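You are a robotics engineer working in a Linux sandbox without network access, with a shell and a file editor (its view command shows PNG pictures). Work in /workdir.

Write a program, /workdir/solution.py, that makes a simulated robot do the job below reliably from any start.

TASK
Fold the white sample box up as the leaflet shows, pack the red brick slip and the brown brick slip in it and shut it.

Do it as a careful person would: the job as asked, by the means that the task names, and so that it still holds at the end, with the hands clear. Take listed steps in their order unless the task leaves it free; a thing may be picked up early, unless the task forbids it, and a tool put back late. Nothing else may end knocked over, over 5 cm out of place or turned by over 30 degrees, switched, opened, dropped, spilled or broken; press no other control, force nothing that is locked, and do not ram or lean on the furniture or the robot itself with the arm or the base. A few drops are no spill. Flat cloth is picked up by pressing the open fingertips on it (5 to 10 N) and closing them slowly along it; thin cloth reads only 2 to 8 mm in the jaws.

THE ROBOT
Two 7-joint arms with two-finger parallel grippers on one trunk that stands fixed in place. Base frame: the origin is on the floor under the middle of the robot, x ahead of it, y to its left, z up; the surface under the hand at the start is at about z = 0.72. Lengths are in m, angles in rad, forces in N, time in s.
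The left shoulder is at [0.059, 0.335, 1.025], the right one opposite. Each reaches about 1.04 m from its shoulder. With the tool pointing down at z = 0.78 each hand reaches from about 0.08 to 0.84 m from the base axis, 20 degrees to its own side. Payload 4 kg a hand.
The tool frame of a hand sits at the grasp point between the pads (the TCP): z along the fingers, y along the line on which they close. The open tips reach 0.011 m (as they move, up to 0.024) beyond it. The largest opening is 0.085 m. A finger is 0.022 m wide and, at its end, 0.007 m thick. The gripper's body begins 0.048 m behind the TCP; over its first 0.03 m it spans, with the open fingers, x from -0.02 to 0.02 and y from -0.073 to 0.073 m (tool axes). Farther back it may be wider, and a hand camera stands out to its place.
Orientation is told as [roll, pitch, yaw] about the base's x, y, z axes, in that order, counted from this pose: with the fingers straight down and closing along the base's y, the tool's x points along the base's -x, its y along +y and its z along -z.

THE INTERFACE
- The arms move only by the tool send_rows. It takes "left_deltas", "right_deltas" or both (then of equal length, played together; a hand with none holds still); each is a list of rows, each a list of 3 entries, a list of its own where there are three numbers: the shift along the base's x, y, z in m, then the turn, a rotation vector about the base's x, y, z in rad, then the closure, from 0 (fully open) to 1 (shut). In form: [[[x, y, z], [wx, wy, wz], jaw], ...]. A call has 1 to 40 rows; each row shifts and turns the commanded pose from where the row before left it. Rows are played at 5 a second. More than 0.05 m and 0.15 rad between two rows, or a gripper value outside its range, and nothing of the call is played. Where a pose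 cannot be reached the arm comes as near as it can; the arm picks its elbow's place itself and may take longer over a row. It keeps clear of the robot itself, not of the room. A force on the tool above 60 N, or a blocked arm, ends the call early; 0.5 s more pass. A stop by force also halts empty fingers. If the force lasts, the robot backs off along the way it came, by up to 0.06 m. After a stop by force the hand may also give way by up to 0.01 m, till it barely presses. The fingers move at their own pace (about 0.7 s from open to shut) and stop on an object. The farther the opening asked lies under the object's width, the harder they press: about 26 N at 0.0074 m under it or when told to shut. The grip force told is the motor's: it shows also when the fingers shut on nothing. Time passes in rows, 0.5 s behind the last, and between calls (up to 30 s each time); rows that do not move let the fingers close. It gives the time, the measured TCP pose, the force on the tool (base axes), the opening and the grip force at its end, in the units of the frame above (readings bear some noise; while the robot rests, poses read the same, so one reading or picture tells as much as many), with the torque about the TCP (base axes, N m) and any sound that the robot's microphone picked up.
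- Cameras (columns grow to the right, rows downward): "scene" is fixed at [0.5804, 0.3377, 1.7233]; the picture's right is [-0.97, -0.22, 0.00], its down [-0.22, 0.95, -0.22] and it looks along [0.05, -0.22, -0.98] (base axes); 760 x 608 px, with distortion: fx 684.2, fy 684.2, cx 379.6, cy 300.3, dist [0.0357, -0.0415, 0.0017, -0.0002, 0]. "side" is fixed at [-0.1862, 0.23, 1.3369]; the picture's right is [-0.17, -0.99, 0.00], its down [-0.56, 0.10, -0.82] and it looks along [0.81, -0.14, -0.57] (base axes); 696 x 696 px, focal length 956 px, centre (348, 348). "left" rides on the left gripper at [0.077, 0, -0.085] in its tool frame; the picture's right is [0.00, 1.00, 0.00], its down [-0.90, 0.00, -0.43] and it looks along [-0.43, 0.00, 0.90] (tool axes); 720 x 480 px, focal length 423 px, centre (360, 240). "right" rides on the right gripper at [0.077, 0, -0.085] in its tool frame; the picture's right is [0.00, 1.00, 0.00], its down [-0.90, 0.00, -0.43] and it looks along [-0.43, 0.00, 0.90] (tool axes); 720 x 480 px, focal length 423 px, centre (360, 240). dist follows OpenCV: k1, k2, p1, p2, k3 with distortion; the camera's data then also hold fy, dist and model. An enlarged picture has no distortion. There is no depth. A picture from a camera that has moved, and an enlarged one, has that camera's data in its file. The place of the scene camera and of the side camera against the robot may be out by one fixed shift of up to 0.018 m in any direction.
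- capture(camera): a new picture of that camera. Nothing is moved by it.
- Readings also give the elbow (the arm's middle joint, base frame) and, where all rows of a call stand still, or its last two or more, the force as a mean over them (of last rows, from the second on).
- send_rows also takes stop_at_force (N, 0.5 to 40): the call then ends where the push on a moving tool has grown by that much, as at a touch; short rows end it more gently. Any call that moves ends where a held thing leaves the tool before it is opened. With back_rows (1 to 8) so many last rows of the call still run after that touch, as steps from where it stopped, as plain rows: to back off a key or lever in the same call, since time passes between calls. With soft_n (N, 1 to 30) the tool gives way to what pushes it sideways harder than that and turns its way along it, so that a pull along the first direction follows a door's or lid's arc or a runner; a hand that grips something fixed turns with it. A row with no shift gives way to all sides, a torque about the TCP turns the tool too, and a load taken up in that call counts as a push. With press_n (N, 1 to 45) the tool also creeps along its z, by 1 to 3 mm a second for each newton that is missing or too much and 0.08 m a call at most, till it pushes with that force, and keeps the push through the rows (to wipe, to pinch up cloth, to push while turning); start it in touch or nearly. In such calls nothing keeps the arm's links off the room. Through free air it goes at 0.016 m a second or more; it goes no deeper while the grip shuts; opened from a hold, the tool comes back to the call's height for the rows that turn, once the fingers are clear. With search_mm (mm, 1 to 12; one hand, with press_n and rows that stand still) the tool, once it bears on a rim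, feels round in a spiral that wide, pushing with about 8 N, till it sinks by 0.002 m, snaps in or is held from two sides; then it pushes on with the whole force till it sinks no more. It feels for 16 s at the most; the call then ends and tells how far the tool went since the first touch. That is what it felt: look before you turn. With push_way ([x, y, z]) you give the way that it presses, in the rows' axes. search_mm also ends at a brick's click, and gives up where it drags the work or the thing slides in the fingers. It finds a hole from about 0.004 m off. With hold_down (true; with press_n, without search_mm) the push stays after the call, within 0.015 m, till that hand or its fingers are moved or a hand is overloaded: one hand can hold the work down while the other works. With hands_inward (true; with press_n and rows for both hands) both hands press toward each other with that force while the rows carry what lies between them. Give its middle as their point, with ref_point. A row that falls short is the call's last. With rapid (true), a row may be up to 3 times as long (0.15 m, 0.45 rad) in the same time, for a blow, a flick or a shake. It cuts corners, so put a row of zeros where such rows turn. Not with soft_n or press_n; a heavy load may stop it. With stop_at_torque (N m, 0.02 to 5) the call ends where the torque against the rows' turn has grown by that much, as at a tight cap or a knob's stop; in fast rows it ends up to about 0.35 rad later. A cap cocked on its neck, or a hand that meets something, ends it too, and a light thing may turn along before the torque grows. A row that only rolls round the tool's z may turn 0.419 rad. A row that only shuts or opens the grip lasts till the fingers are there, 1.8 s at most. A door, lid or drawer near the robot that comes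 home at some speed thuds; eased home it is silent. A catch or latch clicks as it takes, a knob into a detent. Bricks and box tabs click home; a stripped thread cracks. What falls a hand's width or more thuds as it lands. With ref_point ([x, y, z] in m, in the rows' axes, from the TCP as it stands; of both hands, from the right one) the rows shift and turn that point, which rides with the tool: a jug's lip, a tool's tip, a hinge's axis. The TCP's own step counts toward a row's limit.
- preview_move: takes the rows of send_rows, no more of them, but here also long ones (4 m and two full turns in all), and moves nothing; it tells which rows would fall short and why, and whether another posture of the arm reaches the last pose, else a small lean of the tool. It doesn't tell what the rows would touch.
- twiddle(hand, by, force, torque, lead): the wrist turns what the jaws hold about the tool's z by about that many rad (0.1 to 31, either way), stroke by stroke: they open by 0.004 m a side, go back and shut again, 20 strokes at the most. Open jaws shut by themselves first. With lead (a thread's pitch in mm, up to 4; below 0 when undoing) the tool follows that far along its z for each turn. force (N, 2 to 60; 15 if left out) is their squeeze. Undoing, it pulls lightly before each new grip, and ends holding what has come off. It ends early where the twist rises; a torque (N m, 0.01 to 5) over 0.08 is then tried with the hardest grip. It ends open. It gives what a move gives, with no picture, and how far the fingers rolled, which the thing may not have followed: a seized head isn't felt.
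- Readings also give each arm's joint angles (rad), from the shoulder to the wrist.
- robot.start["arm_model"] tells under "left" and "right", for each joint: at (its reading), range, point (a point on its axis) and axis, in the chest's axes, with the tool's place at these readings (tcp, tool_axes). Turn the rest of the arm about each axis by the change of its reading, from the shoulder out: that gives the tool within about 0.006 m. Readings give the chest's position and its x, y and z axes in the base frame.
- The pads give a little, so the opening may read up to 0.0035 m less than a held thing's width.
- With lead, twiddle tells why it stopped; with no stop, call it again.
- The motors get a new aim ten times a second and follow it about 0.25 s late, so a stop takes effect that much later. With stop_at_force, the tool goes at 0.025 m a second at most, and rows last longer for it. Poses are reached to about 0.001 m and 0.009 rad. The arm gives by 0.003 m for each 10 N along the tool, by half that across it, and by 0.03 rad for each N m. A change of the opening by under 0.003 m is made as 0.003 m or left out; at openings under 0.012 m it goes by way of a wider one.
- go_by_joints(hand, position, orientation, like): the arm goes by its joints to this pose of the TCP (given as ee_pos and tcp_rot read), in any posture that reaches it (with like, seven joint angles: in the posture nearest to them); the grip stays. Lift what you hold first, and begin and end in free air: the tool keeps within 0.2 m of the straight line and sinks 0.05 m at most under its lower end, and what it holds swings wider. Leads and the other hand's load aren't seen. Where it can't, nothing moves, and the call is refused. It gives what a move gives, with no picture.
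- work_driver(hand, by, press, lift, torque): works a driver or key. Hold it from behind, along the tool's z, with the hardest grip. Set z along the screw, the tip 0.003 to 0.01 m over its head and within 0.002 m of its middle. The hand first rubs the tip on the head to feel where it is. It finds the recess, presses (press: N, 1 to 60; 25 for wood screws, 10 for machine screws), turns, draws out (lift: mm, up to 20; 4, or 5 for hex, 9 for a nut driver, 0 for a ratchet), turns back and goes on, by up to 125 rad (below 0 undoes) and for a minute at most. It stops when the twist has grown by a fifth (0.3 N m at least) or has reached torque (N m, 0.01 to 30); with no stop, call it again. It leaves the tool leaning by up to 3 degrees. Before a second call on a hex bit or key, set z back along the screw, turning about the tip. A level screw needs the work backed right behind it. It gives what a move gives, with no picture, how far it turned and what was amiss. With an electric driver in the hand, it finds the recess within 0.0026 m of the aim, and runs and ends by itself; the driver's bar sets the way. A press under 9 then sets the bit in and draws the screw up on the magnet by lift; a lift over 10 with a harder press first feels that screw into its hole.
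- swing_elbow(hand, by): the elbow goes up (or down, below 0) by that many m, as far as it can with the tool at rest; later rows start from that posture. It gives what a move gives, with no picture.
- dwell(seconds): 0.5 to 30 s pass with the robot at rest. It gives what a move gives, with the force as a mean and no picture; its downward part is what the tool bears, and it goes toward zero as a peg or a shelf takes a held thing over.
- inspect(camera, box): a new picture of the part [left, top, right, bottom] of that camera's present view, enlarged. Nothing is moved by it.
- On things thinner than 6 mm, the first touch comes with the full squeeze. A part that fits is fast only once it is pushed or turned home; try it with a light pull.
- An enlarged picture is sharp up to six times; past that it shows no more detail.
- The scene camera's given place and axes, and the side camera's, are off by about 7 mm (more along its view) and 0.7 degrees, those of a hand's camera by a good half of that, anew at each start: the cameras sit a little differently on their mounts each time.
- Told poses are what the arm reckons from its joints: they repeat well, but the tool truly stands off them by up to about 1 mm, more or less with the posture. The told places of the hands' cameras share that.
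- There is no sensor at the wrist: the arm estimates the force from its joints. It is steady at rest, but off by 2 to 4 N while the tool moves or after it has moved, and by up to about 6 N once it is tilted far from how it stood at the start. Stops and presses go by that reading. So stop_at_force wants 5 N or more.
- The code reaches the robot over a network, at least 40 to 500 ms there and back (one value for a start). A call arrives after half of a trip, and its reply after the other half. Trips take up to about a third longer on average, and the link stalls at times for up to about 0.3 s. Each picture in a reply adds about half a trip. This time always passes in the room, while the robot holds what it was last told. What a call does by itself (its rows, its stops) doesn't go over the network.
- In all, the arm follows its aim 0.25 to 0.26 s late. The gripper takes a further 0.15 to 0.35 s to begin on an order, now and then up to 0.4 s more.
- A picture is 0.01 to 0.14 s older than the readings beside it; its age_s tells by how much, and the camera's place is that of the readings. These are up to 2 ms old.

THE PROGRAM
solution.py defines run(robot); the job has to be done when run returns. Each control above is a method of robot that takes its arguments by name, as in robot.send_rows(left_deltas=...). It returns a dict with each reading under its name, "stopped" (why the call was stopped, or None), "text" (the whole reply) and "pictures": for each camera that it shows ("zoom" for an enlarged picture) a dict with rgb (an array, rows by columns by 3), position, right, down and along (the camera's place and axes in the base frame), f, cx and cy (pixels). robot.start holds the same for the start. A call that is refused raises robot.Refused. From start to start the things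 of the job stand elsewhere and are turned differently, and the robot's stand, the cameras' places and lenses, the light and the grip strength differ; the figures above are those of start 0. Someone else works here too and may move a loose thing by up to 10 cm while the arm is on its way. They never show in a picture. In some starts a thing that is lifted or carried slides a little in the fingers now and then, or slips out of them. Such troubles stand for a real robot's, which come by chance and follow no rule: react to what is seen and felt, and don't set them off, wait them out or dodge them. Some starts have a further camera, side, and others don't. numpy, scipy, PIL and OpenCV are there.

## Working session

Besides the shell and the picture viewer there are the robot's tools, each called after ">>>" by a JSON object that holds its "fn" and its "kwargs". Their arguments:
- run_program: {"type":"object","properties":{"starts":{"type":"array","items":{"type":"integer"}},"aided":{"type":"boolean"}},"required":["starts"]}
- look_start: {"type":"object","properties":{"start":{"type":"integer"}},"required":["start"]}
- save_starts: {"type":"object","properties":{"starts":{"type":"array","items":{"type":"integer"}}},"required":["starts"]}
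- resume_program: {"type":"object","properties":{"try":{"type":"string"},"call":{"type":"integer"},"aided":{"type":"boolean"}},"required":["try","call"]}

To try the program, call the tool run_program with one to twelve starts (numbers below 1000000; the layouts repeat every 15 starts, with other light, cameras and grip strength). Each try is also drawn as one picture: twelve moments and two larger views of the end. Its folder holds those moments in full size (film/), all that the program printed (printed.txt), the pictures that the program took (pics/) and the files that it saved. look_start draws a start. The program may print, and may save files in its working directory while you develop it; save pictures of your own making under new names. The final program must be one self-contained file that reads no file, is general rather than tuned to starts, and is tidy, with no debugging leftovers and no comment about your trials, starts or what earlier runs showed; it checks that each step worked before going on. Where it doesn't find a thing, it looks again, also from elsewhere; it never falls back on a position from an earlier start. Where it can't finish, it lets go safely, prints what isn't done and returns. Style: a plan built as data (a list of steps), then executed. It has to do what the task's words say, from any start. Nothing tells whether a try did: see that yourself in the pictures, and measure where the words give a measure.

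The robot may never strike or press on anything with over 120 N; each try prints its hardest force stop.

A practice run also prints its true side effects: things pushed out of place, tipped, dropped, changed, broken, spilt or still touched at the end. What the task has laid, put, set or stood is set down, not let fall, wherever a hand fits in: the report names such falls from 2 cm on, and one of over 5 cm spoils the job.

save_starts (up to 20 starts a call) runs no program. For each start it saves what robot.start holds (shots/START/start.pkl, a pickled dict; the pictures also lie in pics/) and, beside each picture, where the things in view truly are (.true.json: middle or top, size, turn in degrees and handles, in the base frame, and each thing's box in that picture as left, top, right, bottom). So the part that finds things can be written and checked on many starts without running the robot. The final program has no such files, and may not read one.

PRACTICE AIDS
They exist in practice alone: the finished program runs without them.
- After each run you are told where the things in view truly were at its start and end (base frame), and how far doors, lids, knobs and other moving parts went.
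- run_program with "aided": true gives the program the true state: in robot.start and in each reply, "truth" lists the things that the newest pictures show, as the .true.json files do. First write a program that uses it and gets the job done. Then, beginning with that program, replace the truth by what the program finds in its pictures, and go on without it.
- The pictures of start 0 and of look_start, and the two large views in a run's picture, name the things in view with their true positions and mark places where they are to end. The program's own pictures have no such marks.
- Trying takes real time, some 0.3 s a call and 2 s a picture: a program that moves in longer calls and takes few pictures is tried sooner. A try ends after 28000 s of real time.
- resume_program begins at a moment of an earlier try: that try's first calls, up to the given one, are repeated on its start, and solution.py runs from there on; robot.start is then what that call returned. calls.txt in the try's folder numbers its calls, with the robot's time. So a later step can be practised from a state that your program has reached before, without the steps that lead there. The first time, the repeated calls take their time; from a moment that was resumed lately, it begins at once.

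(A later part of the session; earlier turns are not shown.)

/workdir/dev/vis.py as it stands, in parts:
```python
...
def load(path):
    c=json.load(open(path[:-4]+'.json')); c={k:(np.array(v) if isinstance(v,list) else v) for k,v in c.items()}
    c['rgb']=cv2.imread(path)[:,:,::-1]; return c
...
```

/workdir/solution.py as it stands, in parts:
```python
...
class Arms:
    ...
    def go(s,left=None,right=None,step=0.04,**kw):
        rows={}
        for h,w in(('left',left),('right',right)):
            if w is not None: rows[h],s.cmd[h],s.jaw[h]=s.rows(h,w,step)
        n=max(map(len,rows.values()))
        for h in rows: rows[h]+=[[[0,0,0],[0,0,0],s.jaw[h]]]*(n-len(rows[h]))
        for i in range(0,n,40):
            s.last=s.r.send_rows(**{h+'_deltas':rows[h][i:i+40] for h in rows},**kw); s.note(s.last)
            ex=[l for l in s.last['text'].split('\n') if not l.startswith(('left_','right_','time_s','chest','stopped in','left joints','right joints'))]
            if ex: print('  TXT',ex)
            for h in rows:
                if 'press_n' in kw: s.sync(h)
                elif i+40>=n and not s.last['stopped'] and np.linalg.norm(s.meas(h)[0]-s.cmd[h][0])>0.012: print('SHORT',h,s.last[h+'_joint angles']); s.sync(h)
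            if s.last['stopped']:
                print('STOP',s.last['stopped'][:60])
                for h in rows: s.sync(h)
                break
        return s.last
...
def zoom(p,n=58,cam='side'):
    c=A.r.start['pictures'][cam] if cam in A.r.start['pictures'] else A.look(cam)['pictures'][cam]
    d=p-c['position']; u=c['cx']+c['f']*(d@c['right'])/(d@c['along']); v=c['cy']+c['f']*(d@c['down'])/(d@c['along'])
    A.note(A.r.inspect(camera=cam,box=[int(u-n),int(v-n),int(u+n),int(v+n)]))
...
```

View /workdir/start0/pics/000_scene.png

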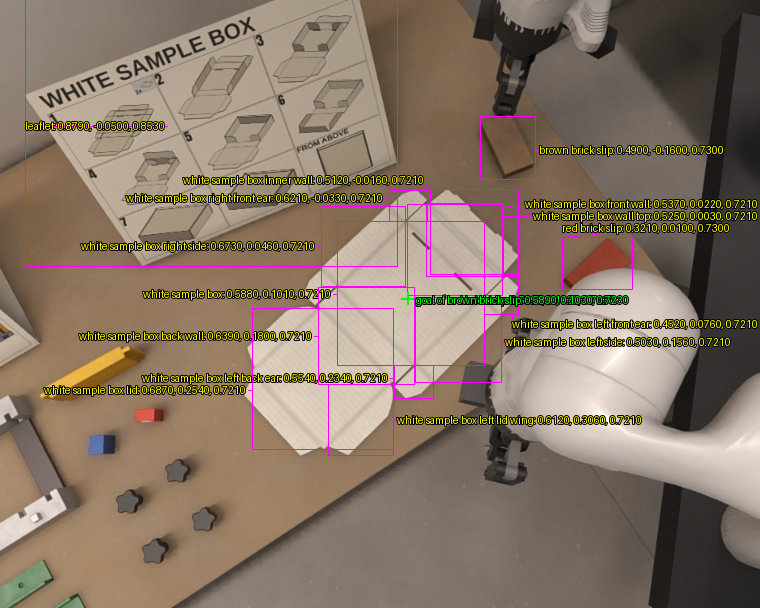

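View /workdir/start0/pics/000_side.png

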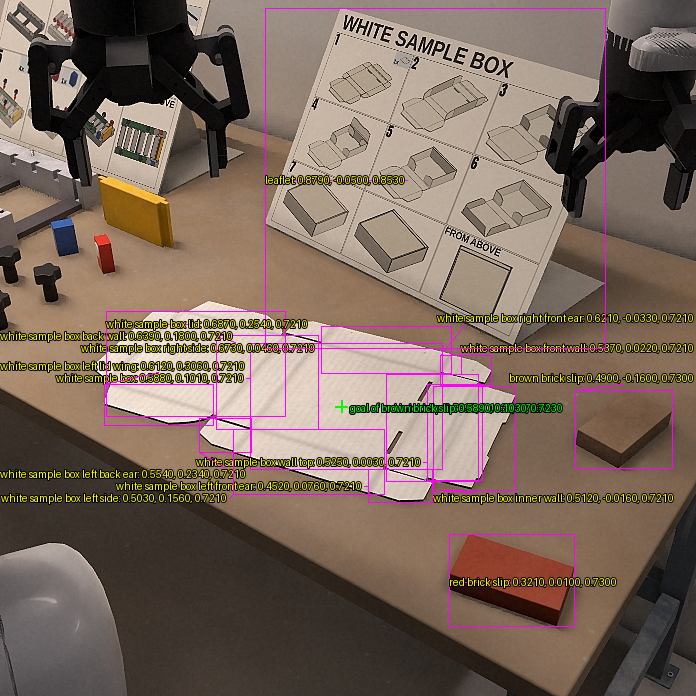

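```bash
cd /workdir; ls v runs/00[2-5]*/pics | head -80; python3 - <<'E'
import json
t=json.load(open('shots/0/pics/000_scene.true.json'))
for x in (t if isinstance(t,list) else t['things']): print(x)
E
cat dev/vis.py dev/m.py
```

```text
runs/002_start0/pics:
000_left.json
000_left.png
000_right.json
000_right.png
000_scene.json
000_scene.png
000_side.json
000_side.png
001_zoom.json
001_zoom.png
002_zoom.json
002_zoom.png
003_zoom.json
003_zoom.png
004_zoom.json
004_zoom.png
005_zoom.json
005_zoom.png
006_zoom.json
006_zoom.png
007_zoom.json
007_zoom.png

runs/003_start0/pics:
000_left.json
000_left.png
000_right.json
000_right.png
000_scene.json
000_scene.png
000_side.json
000_side.png
004_left.json
004_left.png
006_left.json
006_left.png
008_left.json
008_left.png
011_side.json
011_side.png
013_side.json
013_side.png
016_side.json
016_side.png

runs/004_start0/pics:
000_left.json
000_left.png
000_right.json
000_right.png
000_scene.json
000_scene.png
000_side.json
000_side.png
015_side.json
015_side.png
017_side.json
017_side.png
019_side.json
019_side.png
021_side.json
021_side.png
024_side.json
024_side.png
026_side.json
026_side.png
028_side.json
028_side.png
030_side.json
030_side.png
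033_side.json
033_side.png
035_side.json
035_side.png
037_side.json
037_side.png
040_side.json
040_side.png
042_side.json
{'name': 'white sample box', 'centre': [0.588, 0.101, 0.721], 'size': [0.163, 0.148, 0.003], 'yaw': -33.0, 'tilt': 0, 'foot_top_z': [0.72, 0.723], 'box': [337, 221, 484, 365]}
{'name': 'red brick slip', 'centre': [0.321, 0.01, 0.73], 'size': [0.092, 0.05, 0.02], 'yaw': -124.0, 'tilt': 0, 'foot_top_z': [0.72, 0.74], 'box': [562, 237, 632, 289]}
{'name': 'white sample box inside', 'top': [0.589, 0.103, 0.723], 'size': [0.136, 0.111], 'yaw': -33.0}
{'name': 'brown brick slip', 'centre': [0.49, -0.16, 0.73], 'size': [0.092, 0.05, 0.02], 'yaw': 125.0, 'tilt': 0, 'foot_top_z': [0.72, 0.74], 'box': [480, 116, 535, 179]}
{'name': 'white sample box inner wall', 'centre': [0.512, -0.016, 0.721], 'handles': [[0.506, -0.025, 0.721]], 'moves': 'turns', 'axis': [-0.84, 0.54, 0.0], 'pivot': [0.523, 0.001, 0.721], 'now': 0.0, 'shut_open': [90.0, 0.0], 'box': [430, 189, 518, 274]}
{'name': 'white sample box wall top', 'centre': [0.525, 0.003, 0.721], 'moves': 'turns', 'axis': [-0.84, 0.54, 0.0], 'pivot': [0.527, 0.006, 0.721], 'now': 0.0, 'shut_open': [90.0, 0.0], 'box': [426, 203, 503, 276]}
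{'name': 'white sample box right front ear', 'centre': [0.621, -0.033, 0.721], 'handles': [[0.608, -0.046, 0.721]], 'moves': 'turns', 'axis': [-0.84, 0.54, 0.0], 'pivot': [0.635, -0.014, 0.721], 'now': 0.0, 'shut_open': [90.0, 0.0], 'box': [389, 190, 427, 221]}
{'name': 'white sample box front wall', 'centre': [0.537, 0.022, 0.721], 'moves': 'turns', 'axis': [-0.84, 0.54, 0.0], 'pivot': [0.548, 0.039, 0.721], 'now': -0.0, 'shut_open': [90.0, 0.0], 'box': [407, 204, 502, 295]}
{'name': 'white sample box left front ear', 'centre': [0.452, 0.076, 0.721], 'handles': [[0.449, 0.057, 0.721]], 'moves': 'turns', 'axis': [-0.84, 0.54, 0.0], 'pivot': [0.464, 0.097, 0.721], 'now': 0.0, 'shut_open': [90.0, 0.0], 'box': [484, 276, 518, 314]}
{'name': 'white sample box right side', 'centre': [0.673, 0.046, 0.721], 'moves': 'turns', 'axis': [-0.54, -0.84, 0.0], 'pivot': [0.656, 0.057, 0.721], 'now': 0.0, 'shut_open': [90.0, 0.0], 'box': [321, 206, 405, 286]}
{'name': 'white sample box left back ear', 'centre': [0.554, 0.234, 0.721], 'handles': [[0.57, 0.243, 0.721]], 'moves': 'turns', 'axis': [0.84, -0.54, 0.0], 'pivot': [0.541, 0.216, 0.721], 'now': 0.0, 'shut_open': [90.0, 0.0], 'box': [394, 365, 433, 398]}
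{'name': 'white sample box left side', 'centre': [0.503, 0.156, 0.721], 'moves': 'turns', 'axis': [0.54, 0.84, 0.0], 'pivot': [0.52, 0.145, 0.721], 'now': 0.0, 'shut_open': [90.0, 0.0], 'box': [415, 297, 501, 382]}
{'name': 'white sample box left lid wing', 'centre': [0.612, 0.306, 0.721], 'handles': [[0.609, 0.318, 0.721]], 'moves': 'turns', 'axis': [0.54, 0.84, 0.0], 'pivot': [0.623, 0.296, 0.721], 'now': 0.0, 'shut_open': [90.0, 0.0], 'box': [328, 384, 393, 455]}
{'name': 'white sample box back wall', 'centre': [0.639, 0.18, 0.721], 'moves': 'turns', 'axis': [0.84, -0.54, 0.0], 'pivot': [0.628, 0.163, 0.721], 'now': -0.0, 'shut_open': [90.0, 0.0], 'box': [318, 287, 414, 384]}
{'name': 'leaflet', 'centre': [0.879, -0.05, 0.853], 'size': [0.42, 0.193, 0.265], 'yaw': -144.0, 'tilt': 0, 'foot_top_z': [0.72, 0.985], 'box': [25, -8, 397, 266]}
{'name': 'white sample box lid', 'centre': [0.687, 0.254, 0.721], 'moves': 'turns', 'axis': [0.84, -0.54, 0.0], 'pivot': [0.65, 0.196, 0.721], 'now': 0.0, 'shut_open': [90.0, 0.0], 'box': [252, 308, 393, 449]}
import numpy as np, cv2, json, glob
def load(path):
    c=json.load(open(path[:-4]+'.json')); c={k:(np.array(v) if isinstance(v,list) else v) for k,v in c.items()}
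    c['rgb']=cv2.imread(path)[:,:,::-1]; return c
def project(c,P):
    d=np.asarray(P,float)-c['position']; z=d@c['along']; x=d@c['right']/z; y=d@c['down']/z
    if c.get('dist') is not None:
        k1,k2,p1,p2,k3=c['dist']; r=x*x+y*y; g=1+r*(k1+r*(k2+r*k3))
        x,y=x*g+2*p1*x*y+p2*(r+2*x*x),y*g+p1*(r+2*y*y)+2*p2*x*y
    return np.stack([c['cx']+c['f']*x,c['cy']+c.get('fy',c['f'])*y],-1)
def rect(c,o,a,xr,yr,z,s):
    # image: columns = box y, rows = box x
    X,Y=np.meshgrid(np.arange(xr[0],xr[1],1/s),np.arange(yr[0],yr[1],1/s),indexing='ij')
    P=np.stack([o[0]+(np.cos(a)*X-np.sin(a)*Y)/1000,o[1]+(np.sin(a)*X+np.cos(a)*Y)/1000,0*X+z],-1)
    uv=project(c,P).astype(np.float32)-0.5
    return cv2.remap(np.ascontiguousarray(c['rgb']),uv[...,0],uv[...,1],cv2.INTER_CUBIC)
import sys,cv2,numpy as np,glob
# montage: m.py run pattern cols width [indices]
d=sorted(glob.glob('runs/*'))[-1] if sys.argv[1]=='-' else glob.glob('runs/'+sys.argv[1]+'*')[0]
f=sorted(glob.glob(d+'/'+('' if '/' in sys.argv[2] else 'pics/')+sys.argv[2]+'.png')); cols=int(sys.argv[3]); w=int(sys.argv[4])
if len(sys.argv)>5: f=[f[i] for i in eval(sys.argv[5])] if ':' not in sys.argv[5] else eval('f['+sys.argv[5]+']')
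ims=[]
for x in f:
    i=cv2.imread(x); i=cv2.resize(i,(w,int(w*i.shape[0]/i.shape[1])),interpolation=cv2.INTER_AREA); cv2.putText(i,x.split('/')[-1][:-4],(3,14),0,0.5,(0,255,0),1); ims.append(i)
h=max(i.shape[0] for i in ims); ims=[np.pad(i,((0,h-i.shape[0]),(0,0),(0,0))) for i in ims]
while len(ims)%cols: ims.append(ims[0]*0)
cv2.imwrite('v/a.png',np.vstack([np.hstack(ims[i:i+cols]) for i in range(0,len(ims),cols)])); print(d,len(f))
```

```bash
cd /workdir; python3 dev/m.py 002 '*zoom' 4 380
```

```text
runs/002_start0 7
```

View /workdir/v/a.png

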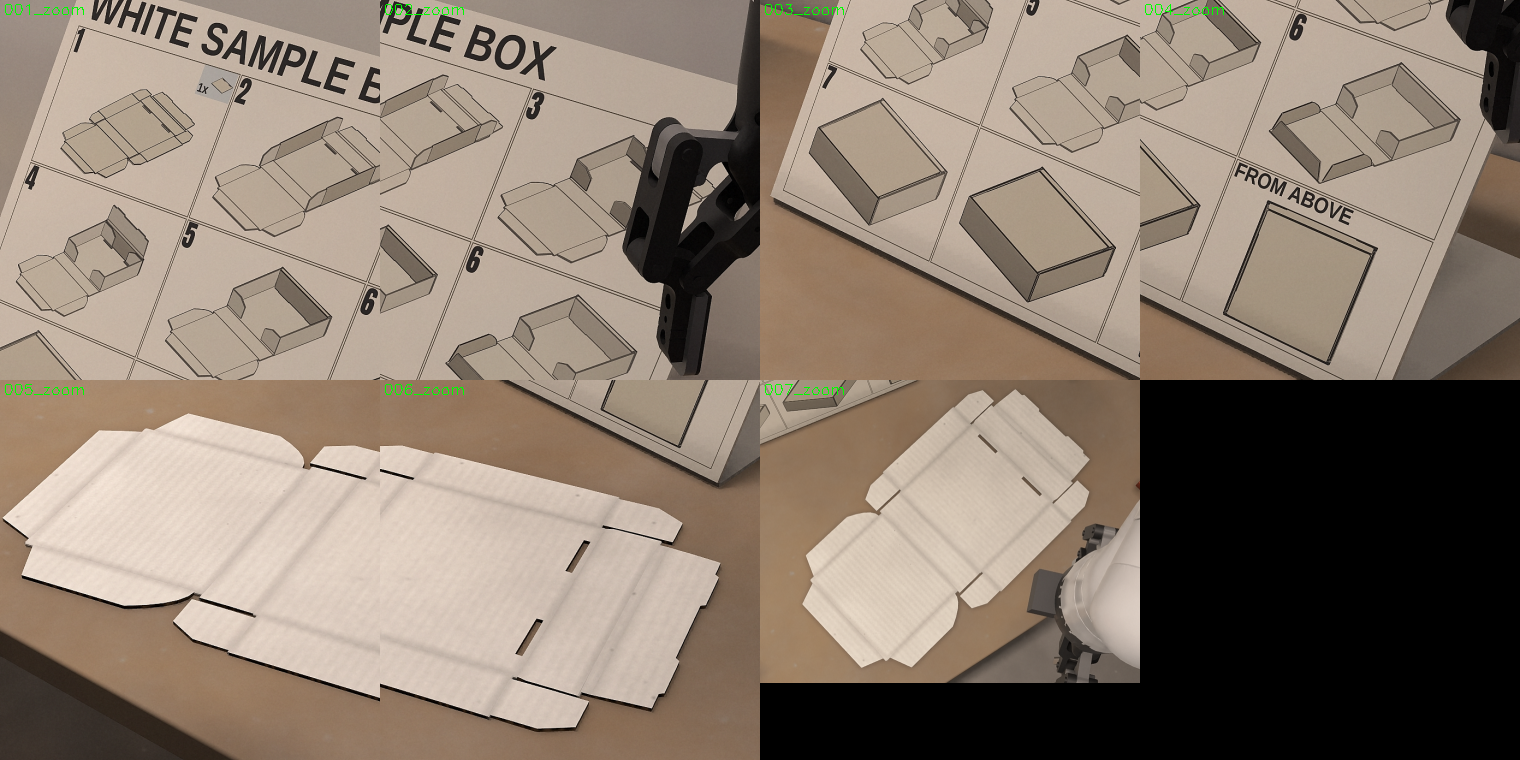

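```bash
cd /workdir; cat > dev/core.py <<'E'
import numpy as np
import cv2
from scipy.spatial.transform import Rotation

HANDS = ("left", "right")
UP = np.array([0.0, 0.0, 1.0])


def vec(*values):
    return np.array(values, float)


def unit(v):
    return v / np.maximum(np.linalg.norm(v, axis=-1, keepdims=True), 1e-9)


def heading(degrees):
    a = np.radians(degrees)
    return np.stack([np.cos(a), np.sin(a), np.zeros_like(a)], -1)


def turn(axis, degrees):
    return Rotation.from_rotvec(np.asarray(axis, float) * np.radians(degrees)).as_matrix()


def wrap(degrees):
    return (degrees + 180.0) % 360.0 - 180.0


# ---------------------------------------------------------------- the hand
# A pose is [x, y, z, lean x, lean y, yaw, gap]: the point between the ends of the fingers, the way
# in which the hand leans from there, the side on which its camera stands, and the jaws' opening.

OPEN = 85.0
FINGER_WIDTH, FINGER_THICKNESS = 22.0, 7.0


def finger_length(gap):
    """How far the fingers end beyond the TCP; they swing on links as they open."""
    return np.sqrt(57.15 ** 2 - (np.asarray(gap) / 2 - 4.9) ** 2) * 0.964 - 31.3


def tool_axes(pose):
    pose = np.asarray(pose, float)
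    flat = pose.reshape(-1, 7)
    x = heading(flat[:, 5])
    upright = np.stack([x, np.cross(-UP, x), np.broadcast_to(-UP, x.shape)], -1)
    lean = np.radians(np.stack([-flat[:, 4], flat[:, 3], 0 * flat[:, 3]], -1))
    return (Rotation.from_rotvec(lean).as_matrix() @ upright).reshape(pose.shape[:-1] + (3, 3))


def tcp_of(pose):
    return pose[..., :3] - tool_axes(pose)[..., 2] * finger_length(pose[..., 6:7])


def tip_corners(pose):
    """Corners of the end of the shut fingers, from the pose's point."""
    corners = vec(*[(i * FINGER_WIDTH / 2, j * FINGER_THICKNESS, 0) for i in (-1, 1) for j in (-1, 1)])
    return corners @ tool_axes(pose).T


def placed(pose, point):
    return np.r_[point, pose[3:]]


def shifted(pose, by):
    return placed(pose, pose[:3] + by)


def gapped(pose, gap):
    return np.r_[pose[:6], gap]


class Arms:
    """Moves the hands along lists of poses and keeps what they last read."""

    def __init__(self, robot):
        self.robot = robot
        self.reply = robot.start
        self.aim = {}
        for hand in HANDS:
            self.aim[hand] = self.pose(hand)

    def pose(self, hand):
        axes = Rotation.from_euler("xyz", self.reply[hand + "_tcp_rot"]).as_matrix() @ np.diag([-1.0, 1.0, -1.0])
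        tcp = 1000 * vec(*self.reply[hand + "_ee_pos"])
        gap = self.aim[hand][6] if hand in self.aim else min(self.width(hand), OPEN)
        lean = unit(-axes[:2, 2]) * np.degrees(np.arccos(np.clip(-axes[2, 2], -1, 1)))
        x = Rotation.from_rotvec(np.radians([lean[1], -lean[0], 0])).apply(axes[:, 0])
        yaw = np.degrees(np.arctan2(x[1], x[0]))
        roll = np.degrees(self.reply[hand + "_joint angles"][6])
        near = self.aim[hand][5] if hand in self.aim else (-roll if hand == "left" else roll)
        return np.r_[tcp + axes[:, 2] * finger_length(gap), lean, near + wrap(yaw - near), gap]

    def force(self, hand):
        return vec(*self.reply[hand + "_contact_force"])

    def width(self, hand):
        return 1000 * self.reply[hand + "_width"]

    def settle(self, *hands):
        """Counts further moves from where the hands stand."""
        for hand in hands:
            self.aim[hand] = self.pose(hand)

    def samples(self, hand, way, step):
        poses = [self.aim[hand]]
        for goal in way:
            last = poses[-1]
            change = goal - last
            angle = np.linalg.norm(change[3:5]) + abs(change[5])
            count = int(np.ceil(max(np.linalg.norm(tcp_of(goal) - tcp_of(last)) / step, angle / 8.3, 1e-3)))
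            poses += [last + change * (i + 1) / count for i in range(count)]
        return np.array(poses)

    @staticmethod
    def rows(poses):
        axes = tool_axes(poses)
        shifts = np.diff(tcp_of(poses), axis=0) / 1000
        turns = Rotation.from_matrix(axes[1:] @ axes[:-1].transpose(0, 2, 1)).as_rotvec()
        jaws = np.clip(1 - poses[1:, 6] / OPEN, 0, 1)
        return [[s.tolist(), t.tolist(), float(j)] for s, t, j in zip(shifts, turns, jaws)]

    def move(self, ways, step=40.0, **options):
        """Plays the ways of one hand or both; tells whether they were played to their ends."""
        poses = {hand: self.samples(hand, way, step) for hand, way in ways.items()}
        count = max(len(p) for p in poses.values())
        for hand, p in poses.items():
            at = np.linspace(0, len(p) - 1, count)
            poses[hand] = np.stack([np.interp(at, np.arange(len(p)), column) for column in p.T], -1)
        for first in range(0, count - 1, 40):
            part = {hand: p[first:first + 41] for hand, p in poses.items()}
            self.reply = self.robot.send_rows(**{h + "_deltas": self.rows(p) for h, p in part.items()}, **options)
            self.aim.update({hand: p[-1] for hand, p in part.items()})
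            if self.reply["stopped"] or "as far as the arm can" in self.reply["text"]:
                self.settle(*ways)
                return False
        return True
E
cat > dev/dbg.py <<'E'

import pickle, atexit
class Spy:
    """dev only: logs every reply, keeps the truth"""
    def __init__(s, robot):
        s.r = robot; s.start = robot.start; s.T = {}; s.log = []; s.Refused = robot.Refused; s.n = 0; s.note(robot.start)
    def note(s, r):
        for t in r.get('truth') or []: s.T[t['name'].replace('white sample box ', '')] = t
    def __getattr__(s, name):
        def call(**kw):
            r = getattr(s.r, name)(**kw); s.note(r); s.n += 1
            ex = [l for l in r['text'].split('\n') if l and not l.startswith(('left_', 'right_', 'time_s', 'chest', 'stopped in', 'left joints', 'right joints'))]
            if ex and name not in ('capture', 'inspect'): print('  [%d %s]' % (s.n, name), ' | '.join(ex)[:300])
            return r
        return call
    def ang(s):
        return ' '.join('%s=%.0f' % (''.join(w[0] for w in k.split()) if k != 'lid' else 'lid', t['now']) for k, t in sorted(s.T.items()) if 'now' in t and abs(t['now']) > 0.7)
def r1(a): return np.round(np.asarray(a, float), 1).tolist()
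def zoom(robot, p, n=58, cam='side'):
    if not hasattr(zoom, cam): setattr(zoom, cam, robot.start['pictures'][cam] if cam in robot.start['pictures'] else robot.capture(camera=cam)['pictures'][cam])
    c = getattr(zoom, cam)
    d = np.asarray(p) / 1000 - c['position']; u = c['cx'] + c['f'] * (d @ c['right']) / (d @ c['along']); v = c['cy'] + c['f'] * (d @ c['down']) / (d @ c['along'])
    h, w = c['rgb'].shape[:2]; u = np.clip(u, n, w - n); v = np.clip(v, n, h - n)
    return robot.inspect(camera=cam, box=[int(u - n), int(v - n), int(u + n), int(v + n)])
E
cat > dev/e1.py <<'E'
def run(robot):
    robot = Spy(robot); A = Arms(robot); log = []
    print({h: r1(A.aim[h]) for h in HANDS})
    pickle.dump(robot.start['arm_model'], open('arm.pkl', 'wb'))
    def rec(tag, h):
        log.append(dict(tag=tag, h=h, aim=A.aim[h].copy(), pose=A.pose(h), F=A.force(h), M=A.reply[h+'_ft_torque'], q=A.reply[h+'_joint angles'], el=A.reply[h+'_elbow']))
    A.move({'left': [vec(520, 330, 900, 0, 0, 80, 0)], 'right': [vec(520, -40, 850, 0, 0, -100, 0)]})
    zoom(robot, vec(520, -40, 930), 130); zoom(robot, vec(520, -40, 870), 58)
    A.move({'right': [vec(520, -40, 850, 0, 0, -10, 0)]})
    zoom(robot, vec(520, -40, 930), 130); zoom(robot, vec(520, -40, 870), 58)
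    A.move({'right': [vec(450, -200, 900, 0, 0, 0, 0)]})
    jobs = [('left', (588, 101, 0, 0, 60)), ('left', (690, 255, 0, 0, 0)), ('left', (540, 30, -10, 25, -20)),
            ('right', (560, 30, 0, 0, -40)), ('right', (690, 255, -30, -30, 45))]
    prev = 'left'
    for h, (x, y, lx, ly, c) in jobs:
        if h != prev: A.move({prev: [vec(450, 400, 950, 0, 0, 0, 0)]})
        prev = h
        p = vec(x, y, 0, lx, ly, c, 0); z = 723 - tip_corners(p)[:, 2].min(); p[2] = z
        A.move({h: [shifted(p, 70 * UP), shifted(p, 5 * UP)]}); A.move({h: [shifted(p, 5 * UP)] * 3}); rec('free', h)
        for d in [(0, 0, -6), (0, 0, -14), (4, 0, -14), (-4, 0, -14), (0, 0, -14), (0, 4, -14), (0, -4, -14), (0, 0, -14), (0, 0, -20), (0, 0, 5)]:
            ok = A.move({h: [shifted(p, vec(*d))] * 5}, step=5); rec(d, h)
            print(h[0], d, r1(A.pose(h)[:3] - p[:3]), r1((A.pose(h) - A.aim[h])[3:6]), r1(A.force(h)))
        A.move({h: [shifted(p, 70 * UP)]})
    pickle.dump(log, open('log.pkl', 'wb'))
E
cat dev/core.py dev/dbg.py dev/e1.py > solution.py
```

```text
(no output)
```

>>> {"fn": "run_program", "kwargs": {"starts": [0], "aided": true}}

```text
start 0: the program ran to its end; ended at 129 s after 73 calls; force stops 0; side effects: none; picture: runs/017_start0/film.png
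truly, at the start (base frame, m): white sample box middle [0.588, 0.101, 0.721], turned -33.0 degrees; red brick slip middle [0.321, 0.01, 0.73], turned -124.0 degrees; white sample box inside top [0.589, 0.103, 0.723], turned -33.0 degrees; brown brick slip middle [0.49, -0.16, 0.73], turned 125.0 degrees; white sample box inner wall middle [0.512, -0.016, 0.721], turned to 0.0 degrees (shut 90.0, open 0.0); white sample box wall top middle [0.525, 0.003, 0.721], turned to 0.0 degrees (shut 90.0, open 0.0); white sample box right front ear middle [0.621, -0.033, 0.721], turned to 0.0 degrees (shut 90.0, open 0.0); white sample box front wall middle [0.537, 0.022, 0.721], turned to -0.0 degrees (shut 90.0, open 0.0); white sample box left front ear middle [0.452, 0.076, 0.721], turned to 0.0 degrees (shut 90.0, open 0.0); white sample box right side middle [0.673, 0.046, 0.721], turned to 0.0 degrees (shut 90.0, open 0.0); white sample box left back ear middle [0.554, 0.234, 0.721], turned to 0.0 degrees (shut 90.0, open 0.0); white sample box left side middle [0.503, 0.156, 0.721], turned to 0.0 degrees (shut 90.0, open 0.0); white sample box left lid wing middle [0.612, 0.306, 0.721], turned to 0.0 degrees (shut 90.0, open 0.0); white sample box back wall middle [0.639, 0.18, 0.721], turned to -0.0 degrees (shut 90.0, open 0.0); leaflet middle [0.879, -0.05, 0.853], turned -144.0 degrees; white sample box lid middle [0.687, 0.254, 0.721], turned to 0.0 degrees (shut 90.0, open 0.0)
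truly, at the end (base frame, m): white sample box middle [0.595, 0.102, 0.722], turned -33.0 degrees; red brick slip middle [0.321, 0.01, 0.73], turned -124.0 degrees; white sample box inside top [0.596, 0.103, 0.723], turned -33.0 degrees; brown brick slip middle [0.49, -0.16, 0.73], turned 125.0 degrees; white sample box lid middle [0.694, 0.254, 0.721], turned to 0.0 degrees (shut 90.0, open 0.0); white sample box back wall middle [0.646, 0.18, 0.722], turned to -0.0 degrees (shut 90.0, open 0.0); white sample box left lid wing middle [0.619, 0.307, 0.722], turned to 0.2 degrees (shut 90.0, open 0.0); white sample box lid flap middle [0.74, 0.325, 0.722], turned to 0.1 degrees (shut 90.0, open 0.0); white sample box right lid wing middle [0.772, 0.206, 0.722], turned to 0.2 degrees (shut 90.0, open 0.0); white sample box left back ear middle [0.561, 0.235, 0.722], turned to 0.2 degrees (shut 90.0, open 0.0); white sample box right back ear middle [0.73, 0.125, 0.722], turned to 0.2 degrees (shut 90.0, open 0.0); white sample box left side middle [0.51, 0.157, 0.722], turned to 0.1 degrees (shut 90.0, open 0.0); white sample box right side middle [0.679, 0.046, 0.722], turned to 0.1 degrees (shut 90.0, open 0.0); star knob middle [0.846, 0.427, 0.741], turned 135.0 degrees; star knob middle [0.793, 0.48, 0.741], turned 135.0 degrees; reflector middle [0.91, 0.363, 0.741], turned -165.0 degrees
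truly, parts that move: white sample box inner wall turns from 90 (shut) to 0 (open) degrees: 0 at the start, 0 to 0 on the way, 0 at the end; white sample box wall top turns from 90 (shut) to 0 (open) degrees: 0 at the start, 0 to 0.3 on the way, 0.3 at the end; white sample box right front ear turns from 90 (shut) to 0 (open) degrees: 0 at the start, 0 to 0.2 on the way, 0.2 at the end; white sample box front wall turns from 90 (shut) to 0 (open) degrees: -0 at the start, -0 to 0.2 on the way, 0.1 at the end; white sample box left front ear turns from 90 (shut) to 0 (open) degrees: 0 at the start, 0 to 0.2 on the way, 0.2 at the end; white sample box right side turns from 90 (shut) to 0 (open) degrees: 0 at the start, 0 to 0.1 on the way, 0.1 at the end; white sample box left back ear turns from 90 (shut) to 0 (open) degrees: 0 at the start, 0 to 0.2 on the way, 0.2 at the end; white sample box left side turns from 90 (shut) to 0 (open) degrees: 0 at the start, 0 to 0.1 on the way, 0.1 at the end
 [-9.0, 1.5, 19.9]
l (-4, 0, -14) [5.9, -1.3, -0.5] [-1.1, 0.0, -0.1] [3.4, 0.6, 15.4]
l (0, 0, -14) [6.0, -1.3, -0.6] [-0.7, 0.0, -0.0] [-1.4, 1.2, 17.2]
l (0, 4, -14) [6.0, -1.2, -0.6] [-0.7, 0.3, -0.1] [-1.3, -2.8, 17.0]
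l (0, -4, -14) [6.0, -1.3, -0.6] [-0.7, -0.1, 0.0] [-3.7, 4.9, 18.8]
l (0, 0, -14) [6.0, -1.3, -0.6] [-0.9, 0.2, -0.0] [-1.6, 1.0, 17.8]
l (0, 0, -20) [5.9, -1.3, -0.7] [-0.8, 0.2, -0.0] [-5.4, 1.5, 26.6]
l (0, 0, 5) [1.0, -0.4, 5.0] [-0.1, 0.1, 0.0] [-1.0, 0.9, -0.6]
l (0, 0, -6) [1.0, -0.4, -2.6] [0.0, -0.0, -0.1] [-2.4, 0.4, 7.6]
l (0, 0, -14) [0.9, -0.5, -3.0] [0.1, 0.1, -0.3] [-6.1, 3.1, 20.6]
l (4, 0, -14) [2.6, -1.3, -3.2] [0.4, 0.2, -0.4] [-9.0, 3.5, 21.9]
l (-4, 0, -14) [2.7, -1.2, -2.9] [-0.7, 0.3, -0.1] [-0.1, 0.8, 18.0]
l (0, 0, -14) [2.7, -1.2, -3.0] [-0.3, 0.3, -0.2] [-4.4, 2.6, 21.3]
l (0, 4, -14) [2.7, -1.3, -3.0] [-0.3, 0.7, -0.4] [-2.8, -3.3, 18.4]
l (0, -4, -14) [3.2, -1.8, -2.9] [-0.2, -0.0, -0.0] [-6.1, 6.7, 21.5]
l (0, 0, -14) [3.1, -1.8, -2.8] [-0.4, 0.4, -0.2] [-3.8, 0.8, 19.8]
l (0, 0, -20) [3.1, -1.9, -3.0] [-0.4, 0.4, -0.3] [-6.7, 2.9, 30.8]
l (0, 0, 5) [0.8, -0.6, 4.3] [-0.1, -0.0, -0.1] [-0.7, 0.1, -0.3]
r (0, 0, -6) [1.1, 1.4, 0.9] [-0.2, -0.1, 0.0] [-3.4, -1.7, 11.6]
r (0, 0, -14) [1.2, 1.6, 0.7] [-0.3, -0.1, 0.0] [-8.1, -5.1, 24.4]
r (4, 0, -14) [3.2, 2.7, 0.9] [-0.1, -0.2, 0.1] [-9.1, -4.0, 24.5]
r (-4, 0, -14) [3.3, 2.7, 0.9] [-1.0, -0.6, -0.0] [2.1, -1.0, 20.6]
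r (0, 0, -14) [3.3, 2.8, 0.9] [-0.5, -0.4, 0.0] [-3.9, -3.0, 22.9]
r (0, 4, -14) [3.4, 3.0, 0.9] [-0.3, -0.1, -0.1] [-4.9, -7.6, 24.4]
r (0, -4, -14) [3.5, 3.0, 0.9] [-0.6, -0.7, 0.0] [-1.5, 1.9, 21.6]
r (0, 0, -14) [3.5, 3.0, 0.9] [-0.6, -0.5, -0.0] [-1.8, -2.8, 22.6]
r (0, 0, -20) [3.6, 3.1, 0.8] [-0.6, -0.5, -0.0] [-5.3, -5.5, 32.0]
r (0, 0, 5) [0.0, 0.5, 5.1] [-0.0, -0.0, -0.0] [0.0, -0.7, 0.4]
r (0, 0, -6) [1.3, 1.6, 1.1] [-0.3, -0.5, 0.1] [-1.5, -2.3, 5.1]
r (0, 0, -14) [2.6, 3.1, 1.0] [-0.7, -0.8, 0.1] [-3.6, -4.4, 12.8]
r (4, 0, -14) [5.2, 5.0, 0.8] [-0.7, -1.0, 0.1] [-3.9, -2.6, 11.6]
r (-4, 0, -14) [3.9, 3.8, 1.1] [-1.3, -1.1, -0.0] [4.8, 1.6, 9.4]
r (0, 0, -14) [3.9, 3.8, 1.0] [-0.9, -1.0, 0.1] [0.1, -1.2, 11.0]
r (0, 4, -14) [4.2, 4.7, 0.8] [-0.9, -0.6, -0.1] [-2.1, -5.4, 12.6]
r (0, -4, -14) [3.9, 3.9, 0.9] [-0.9, -1.5, 0.2] [1.9, 4.8, 9.1]
r (0, 0, -14) [3.9, 3.9, 0.9] [-0.9, -1.1, 0.1] [-1.3, -0.8, 11.5]
r (0, 0, -20) [3.9, 3.9, 0.7] [-0.9, -1.1, 0.1] [-4.9, -4.3, 18.1]
r (0, 0, 5) [0.5, 1.0, 4.5] [0.0, -0.3, 0.1] [0.1, 0.6, 0.0]
```

```bash
cd /workdir; head -14 runs/017_start0/printed.txt; python3 dev/m.py - '*zoom' 4 380; ls runs/017_start0
```

```text
{'left': [473.0, 268.6, 1042.5, -0.0, 0.1, -180.0, 85.0], 'right': [527.2, -134.8, 955.6, -0.1, 0.0, 179.9, 85.0]}
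l (0, 0, -6) [1.4, -0.6, -0.2] [-0.3, 0.1, 0.1] [-2.2, 1.0, 10.1]
l (0, 0, -14) [1.6, -0.7, -0.4] [-0.4, 0.2, 0.1] [-7.2, 3.2, 23.5]
l (4, 0, -14) [3.5, -1.2, -0.4] [-0.1, 0.1, -0.0] [-9.8, 2.8, 24.9]
l (-4, 0, -14) [3.7, -1.2, -0.4] [-1.2, 0.4, 0.1] [1.5, 1.6, 19.9]
l (0, 0, -14) [3.6, -1.3, -0.4] [-0.6, 0.2, 0.1] [-4.9, 3.0, 22.0]
l (0, 4, -14) [3.7, -1.2, -0.4] [-0.8, 0.5, 0.0] [-3.0, -1.1, 20.7]
l (0, -4, -14) [3.8, -1.4, -0.4] [-0.4, -0.1, 0.1] [-6.2, 7.5, 23.2]
l (0, 0, -14) [3.8, -1.3, -0.4] [-0.7, 0.2, 0.1] [-4.1, 3.3, 21.7]
l (0, 0, -20) [3.8, -1.3, -0.5] [-0.7, 0.2, 0.1] [-7.8, 4.9, 31.6]
l (0, 0, 5) [0.4, 0.0, 4.9] [-0.2, -0.0, 0.1] [-1.6, -0.1, -0.6]
l (0, 0, -6) [1.8, -1.2, -0.3] [-0.0, -0.1, -0.1] [-4.3, 1.9, 8.3]
l (0, 0, -14) [1.7, -1.1, -0.6] [-0.1, -0.1, -0.1] [-8.7, 1.7, 19.8]
l (4, 0, -14) [5.9, -1.3, -0.7] [-0.1, 0.0, -0.1] [-9.0, 1.5, 19.9]
runs/017_start0 4
arm.pkl
calls.txt
film
film.png
log.pkl
pics
printed.txt
solution.py
```

View /workdir/v/a.png

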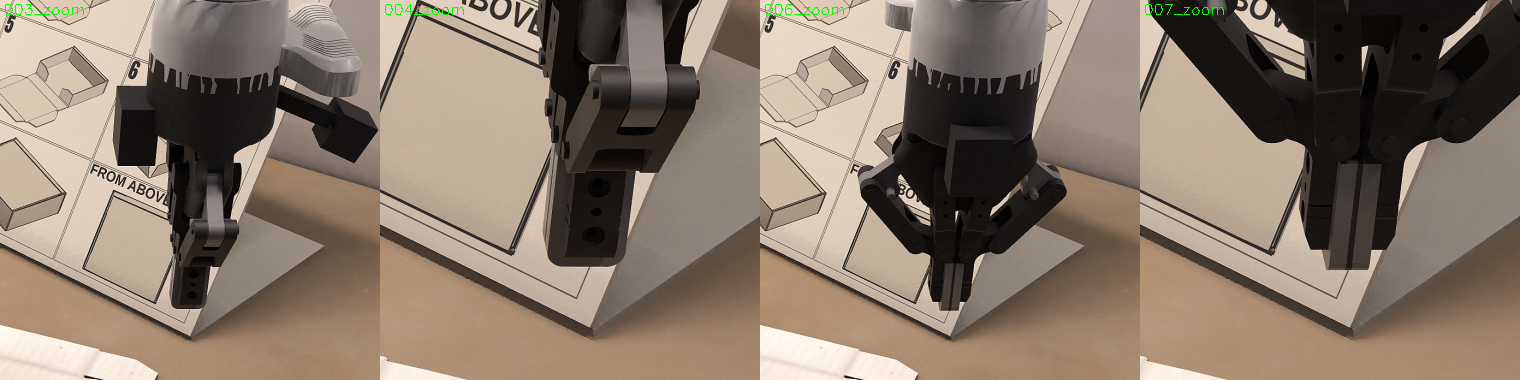

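```bash
cd /workdir; cat > dev/fitc.py <<'E'
import pickle,sys
exec(open('dev/core.py').read())
from scipy.optimize import least_squares, nnls
M=pickle.load(open('runs/017_start0/arm.pkl','rb')); L=pickle.load(open('runs/017_start0/log.pkl','rb'))
print(M['left'].keys() if isinstance(M['left'],dict) else M['left']); print(str(M['left'])[:700])
E
python3 dev/fitc.py
```

```text
dict_keys(['at', 'range', 'point', 'axis', 'slides', 'tcp', 'tool_axes'])
{'at': [-0.23876, 0.31154, -0.525, 1.51006, 0.15603, 1.36205, 2.84419], 'range': [[-3.05433, 3.05433], [-2.19911, 2.19911], [-3.05433, 3.05433], [0.03491, 2.53073], [-3.05433, 3.05433], [-2.04204, 2.04204], [-3.05433, 3.05433]], 'point': [[0.06, 0.33, -0.1284], [0.0587, 0.3352, 0.0], [0.1199, 0.3567, 0.2003], [0.1809, 0.3658, 0.4015], [0.3742, 0.2999, 0.3593], [0.4732, 0.2693, 0.3374], [0.4731, 0.2688, 0.1699]], 'axis': [[0.0, 0.0, -1.0], [-0.2364, 0.9716, 0.0], [0.2978, 0.0725, 0.9519], [0.2589, 0.9536, -0.1536], [0.9352, -0.2873, -0.207], [0.2933, 0.956, -0.0016], [-0.0002, -0.0017, -1.0]], 'slides': [False, False, False, False, False, False, False], 'tcp': [0.4731, 0.2686, 0.0279], 'tool_
```

```bash
cd /workdir; cat > dev/fitc.py <<'E'
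import pickle,sys
exec(open('dev/core.py').read())
from scipy.optimize import least_squares, nnls
M=pickle.load(open('runs/017_start0/arm.pkl','rb')); L=pickle.load(open('runs/017_start0/log.pkl','rb'))
def fk(h,q):
    m=M[h]; P=np.array(m['point']); A=unit(np.array(m['axis'])); t=np.array(m['tcp'])
    P=np.vstack([P,t]); A=A.copy()
    for i in range(7):
        R=Rotation.from_rotvec(A[i]*(q[i]-m['at'][i])).as_matrix(); P[i+1:]=(P[i+1:]-P[i])@R.T+P[i]; A[i+1:]=A[i+1:]@R.T
    J=np.vstack([np.cross(A,P[7]-P[:7]).T,A.T]); return P,J
X=[];Y=[];T=[]
for e in L:
    d=np.r_[(tcp_of(e['pose'])-tcp_of(e['aim']))/1000,Rotation.from_matrix(tool_axes(e['pose'])@tool_axes(e['aim']).T).as_rotvec()]
    w=np.r_[e['F'],e['M']]
    if e['tag']=='free': d0=d; continue
    P,J=fk(e['h'],e['q']); z=tool_axes(e['pose'])[:,2]
    cols=[J[:,i]*(J[:,i]@w) for i in range(7)]
    cols+=[np.r_[z*(z@w[:3]),0,0,0],np.r_[w[:3]-z*(z@w[:3]),0,0,0],np.r_[0,0,0,w[3:]]]
    X.append(np.array(cols).T); Y.append(d); T.append((e['h'],e['tag'],e['F']))
X=np.array(X);Y=np.array(Y); S=np.array([1000]*3+[200]*3)
for name,G in [('free',np.eye(10)),('grp',np.array([[1,1,1,1,0,0,0,0,0,0],[0,0,0,0,1,1,1,0,0,0],[0]*7+[1,0,0],[0]*8+[1,0],[0]*9+[1]]).T)]:
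    c,r=nnls(((X@G)*S[None,:,None]).reshape(-1,G.shape[1]),(Y*S).ravel()); print(name,c,1/np.maximum(c,1e-9)); E=(X@G@c-Y)*S; print(E.std(0))
for t,y,e in list(zip(T,Y,E))[::3]: print(t[0],t[1],np.round(y*S,1),np.round(e,1))
for e in L:
    if e['tag']=='free': print(e['h'],np.round(e['q'],2),e['el'],np.round(e['pose'],1))
E
python3 dev/fitc.py
```

```text
free [0.00091662 0.00113971 0.0012097  0.00116502 0.00251605 0.0030369
 0.         0.00024798 0.         0.00228912] [1.09096843e+03 8.77416538e+02 8.26649575e+02 8.58356974e+02
 3.97447939e+02 3.29283452e+02 1.00000000e+09 4.03251043e+03
 1.00000000e+09 4.36849382e+02]
[0.75954129 0.80664475 0.51864371 0.32975405 0.53265544 0.3373378 ]
grp [0.00114448 0.00301106 0.00024732 0.         0.00157793] [8.73762019e+02 3.32108534e+02 4.04338171e+03 1.00000000e+09
 6.33741977e+02]
[0.75195086 0.83097984 0.51915527 0.336961   0.52437729 0.38527602]
left (0, 0, -6) [ 1.3 -0.6  5.8 -0.3 -1.   0.3] [-0.  -0.2  0.3 -0.2  0.2 -0.4]
left (-4, 0, -14) [ 7.2 -1.1 13.6 -1.2 -4.1  0.5] [ 0.  -0.1  0.4 -0.2  0.2 -0.4]
left (0, -4, -14) [ 3.6  2.6 13.6  0.4 -1.4  0.3] [-0.7  0.2 -0.5 -0.2  0.1  0. ]
left (0, 0, 5) [ 0.3  0.  -0.1  0.1 -0.5  0.3] [-1.1 -0.1 -0.6 -0.1  0.8 -0.3]
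left (4, 0, -14) [ 1.9 -1.3 13.3 -0.  -0.4 -0.3] [-0.8  1.1 -0.6 -0.3 -0.4  0.4]
left (0, 4, -14) [ 5.7 -5.1 13.4 -1.  -2.4 -0.3] [-0.5  1.1  0.  -0.4 -0.9  0.1]
left (0, 0, -20) [ 5.6 -1.2 19.3 -0.8 -2.8 -0.1] [ 0.3  1.1  0.   0.4 -0.8  0.2]
left (0, 0, -14) [ 1.  -0.4 11.  -0.3 -0.2 -0.9] [-0.6 -0.1 -0.9 -0.6 -1.1  0.4]
left (0, 0, -14) [ 2.6 -1.1 10.9 -1.  -1.2 -0.6] [-0.1  0.5  0.4 -0.1 -1.1  0.6]
left (0, 0, -14) [ 3.  -1.7 11.1 -1.1 -1.6 -0.6] [-0.5  0.1 -0.2 -0.1 -0.9  0.3]
right (0, 0, -6) [ 1.   1.4  6.9  0.4 -0.8  0.1] [-0.5 -0.5  0.3  0.1  0.4 -0. ]
right (-4, 0, -14) [ 6.9  2.5 14.9  2.  -3.5 -0.1] [ 0.2 -0.   0.8  0.  -0.2 -0.1]
right (0, -4, -14) [ 3.2  6.7 14.9  2.6 -2.2  0.1] [ 0.8 -0.8  1.1  0.3 -0.5  0.1]
right (0, 0, 5) [ 0.   0.5  0.1  0.   0.  -0.1] [ 0.2 -1.1  0.  -0.   0.1 -0.4]
right (4, 0, -14) [ 1.   4.7 14.5  3.2 -2.6  0.4] [ 0.9 -1.7 -1.3 -0.6  0.  -0.3]
right (0, 4, -14) [ 4.   0.6 14.5  2.4 -2.8 -0.4] [ 0.7 -0.3 -0.3  0.1 -0.1 -0.3]
right (0, 0, -20) [ 3.7  3.6 20.3  3.8 -3.4  0.3] [ 0.4  0.1  0.4  0.3 -0.7 -0.6]
left [ 0.55  0.95  0.26  1.36 -0.28  0.86 -1.26] [0.357, 0.156, 1.267] [ 5.886e+02  1.007e+02  7.281e+02 -2.000e-01 -0.000e+00  6.010e+01
  0.000e+00]
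left [ 0.13  1.07  0.02  1.06 -0.02  1.02 -0.11] [0.4271, 0.289, 1.227] [ 6.906e+02  2.541e+02  7.283e+02  1.000e-01 -1.000e-01  0.000e+00
  0.000e+00]
left [ 0.08  0.88 -0.43  1.83 -0.18  0.17  0.22] [0.383, 0.31, 1.293] [540.6  29.8 733.7 -10.   25.  -20.1   0. ]
right [ 0.76  1.03  0.3   1.17 -0.31  0.98 -1.13] [0.326, -0.083, 1.2381] [ 5.602e+02  3.080e+01  7.279e+02 -1.000e-01 -1.000e-01 -4.000e+01
  0.000e+00]
right [ 0.7   1.2  -0.07  1.06  0.06  0.14  0.03] [0.363, -0.0811, 1.1791] [689.8 255.5 735.4 -30.  -30.3  45.1   0. ]
```

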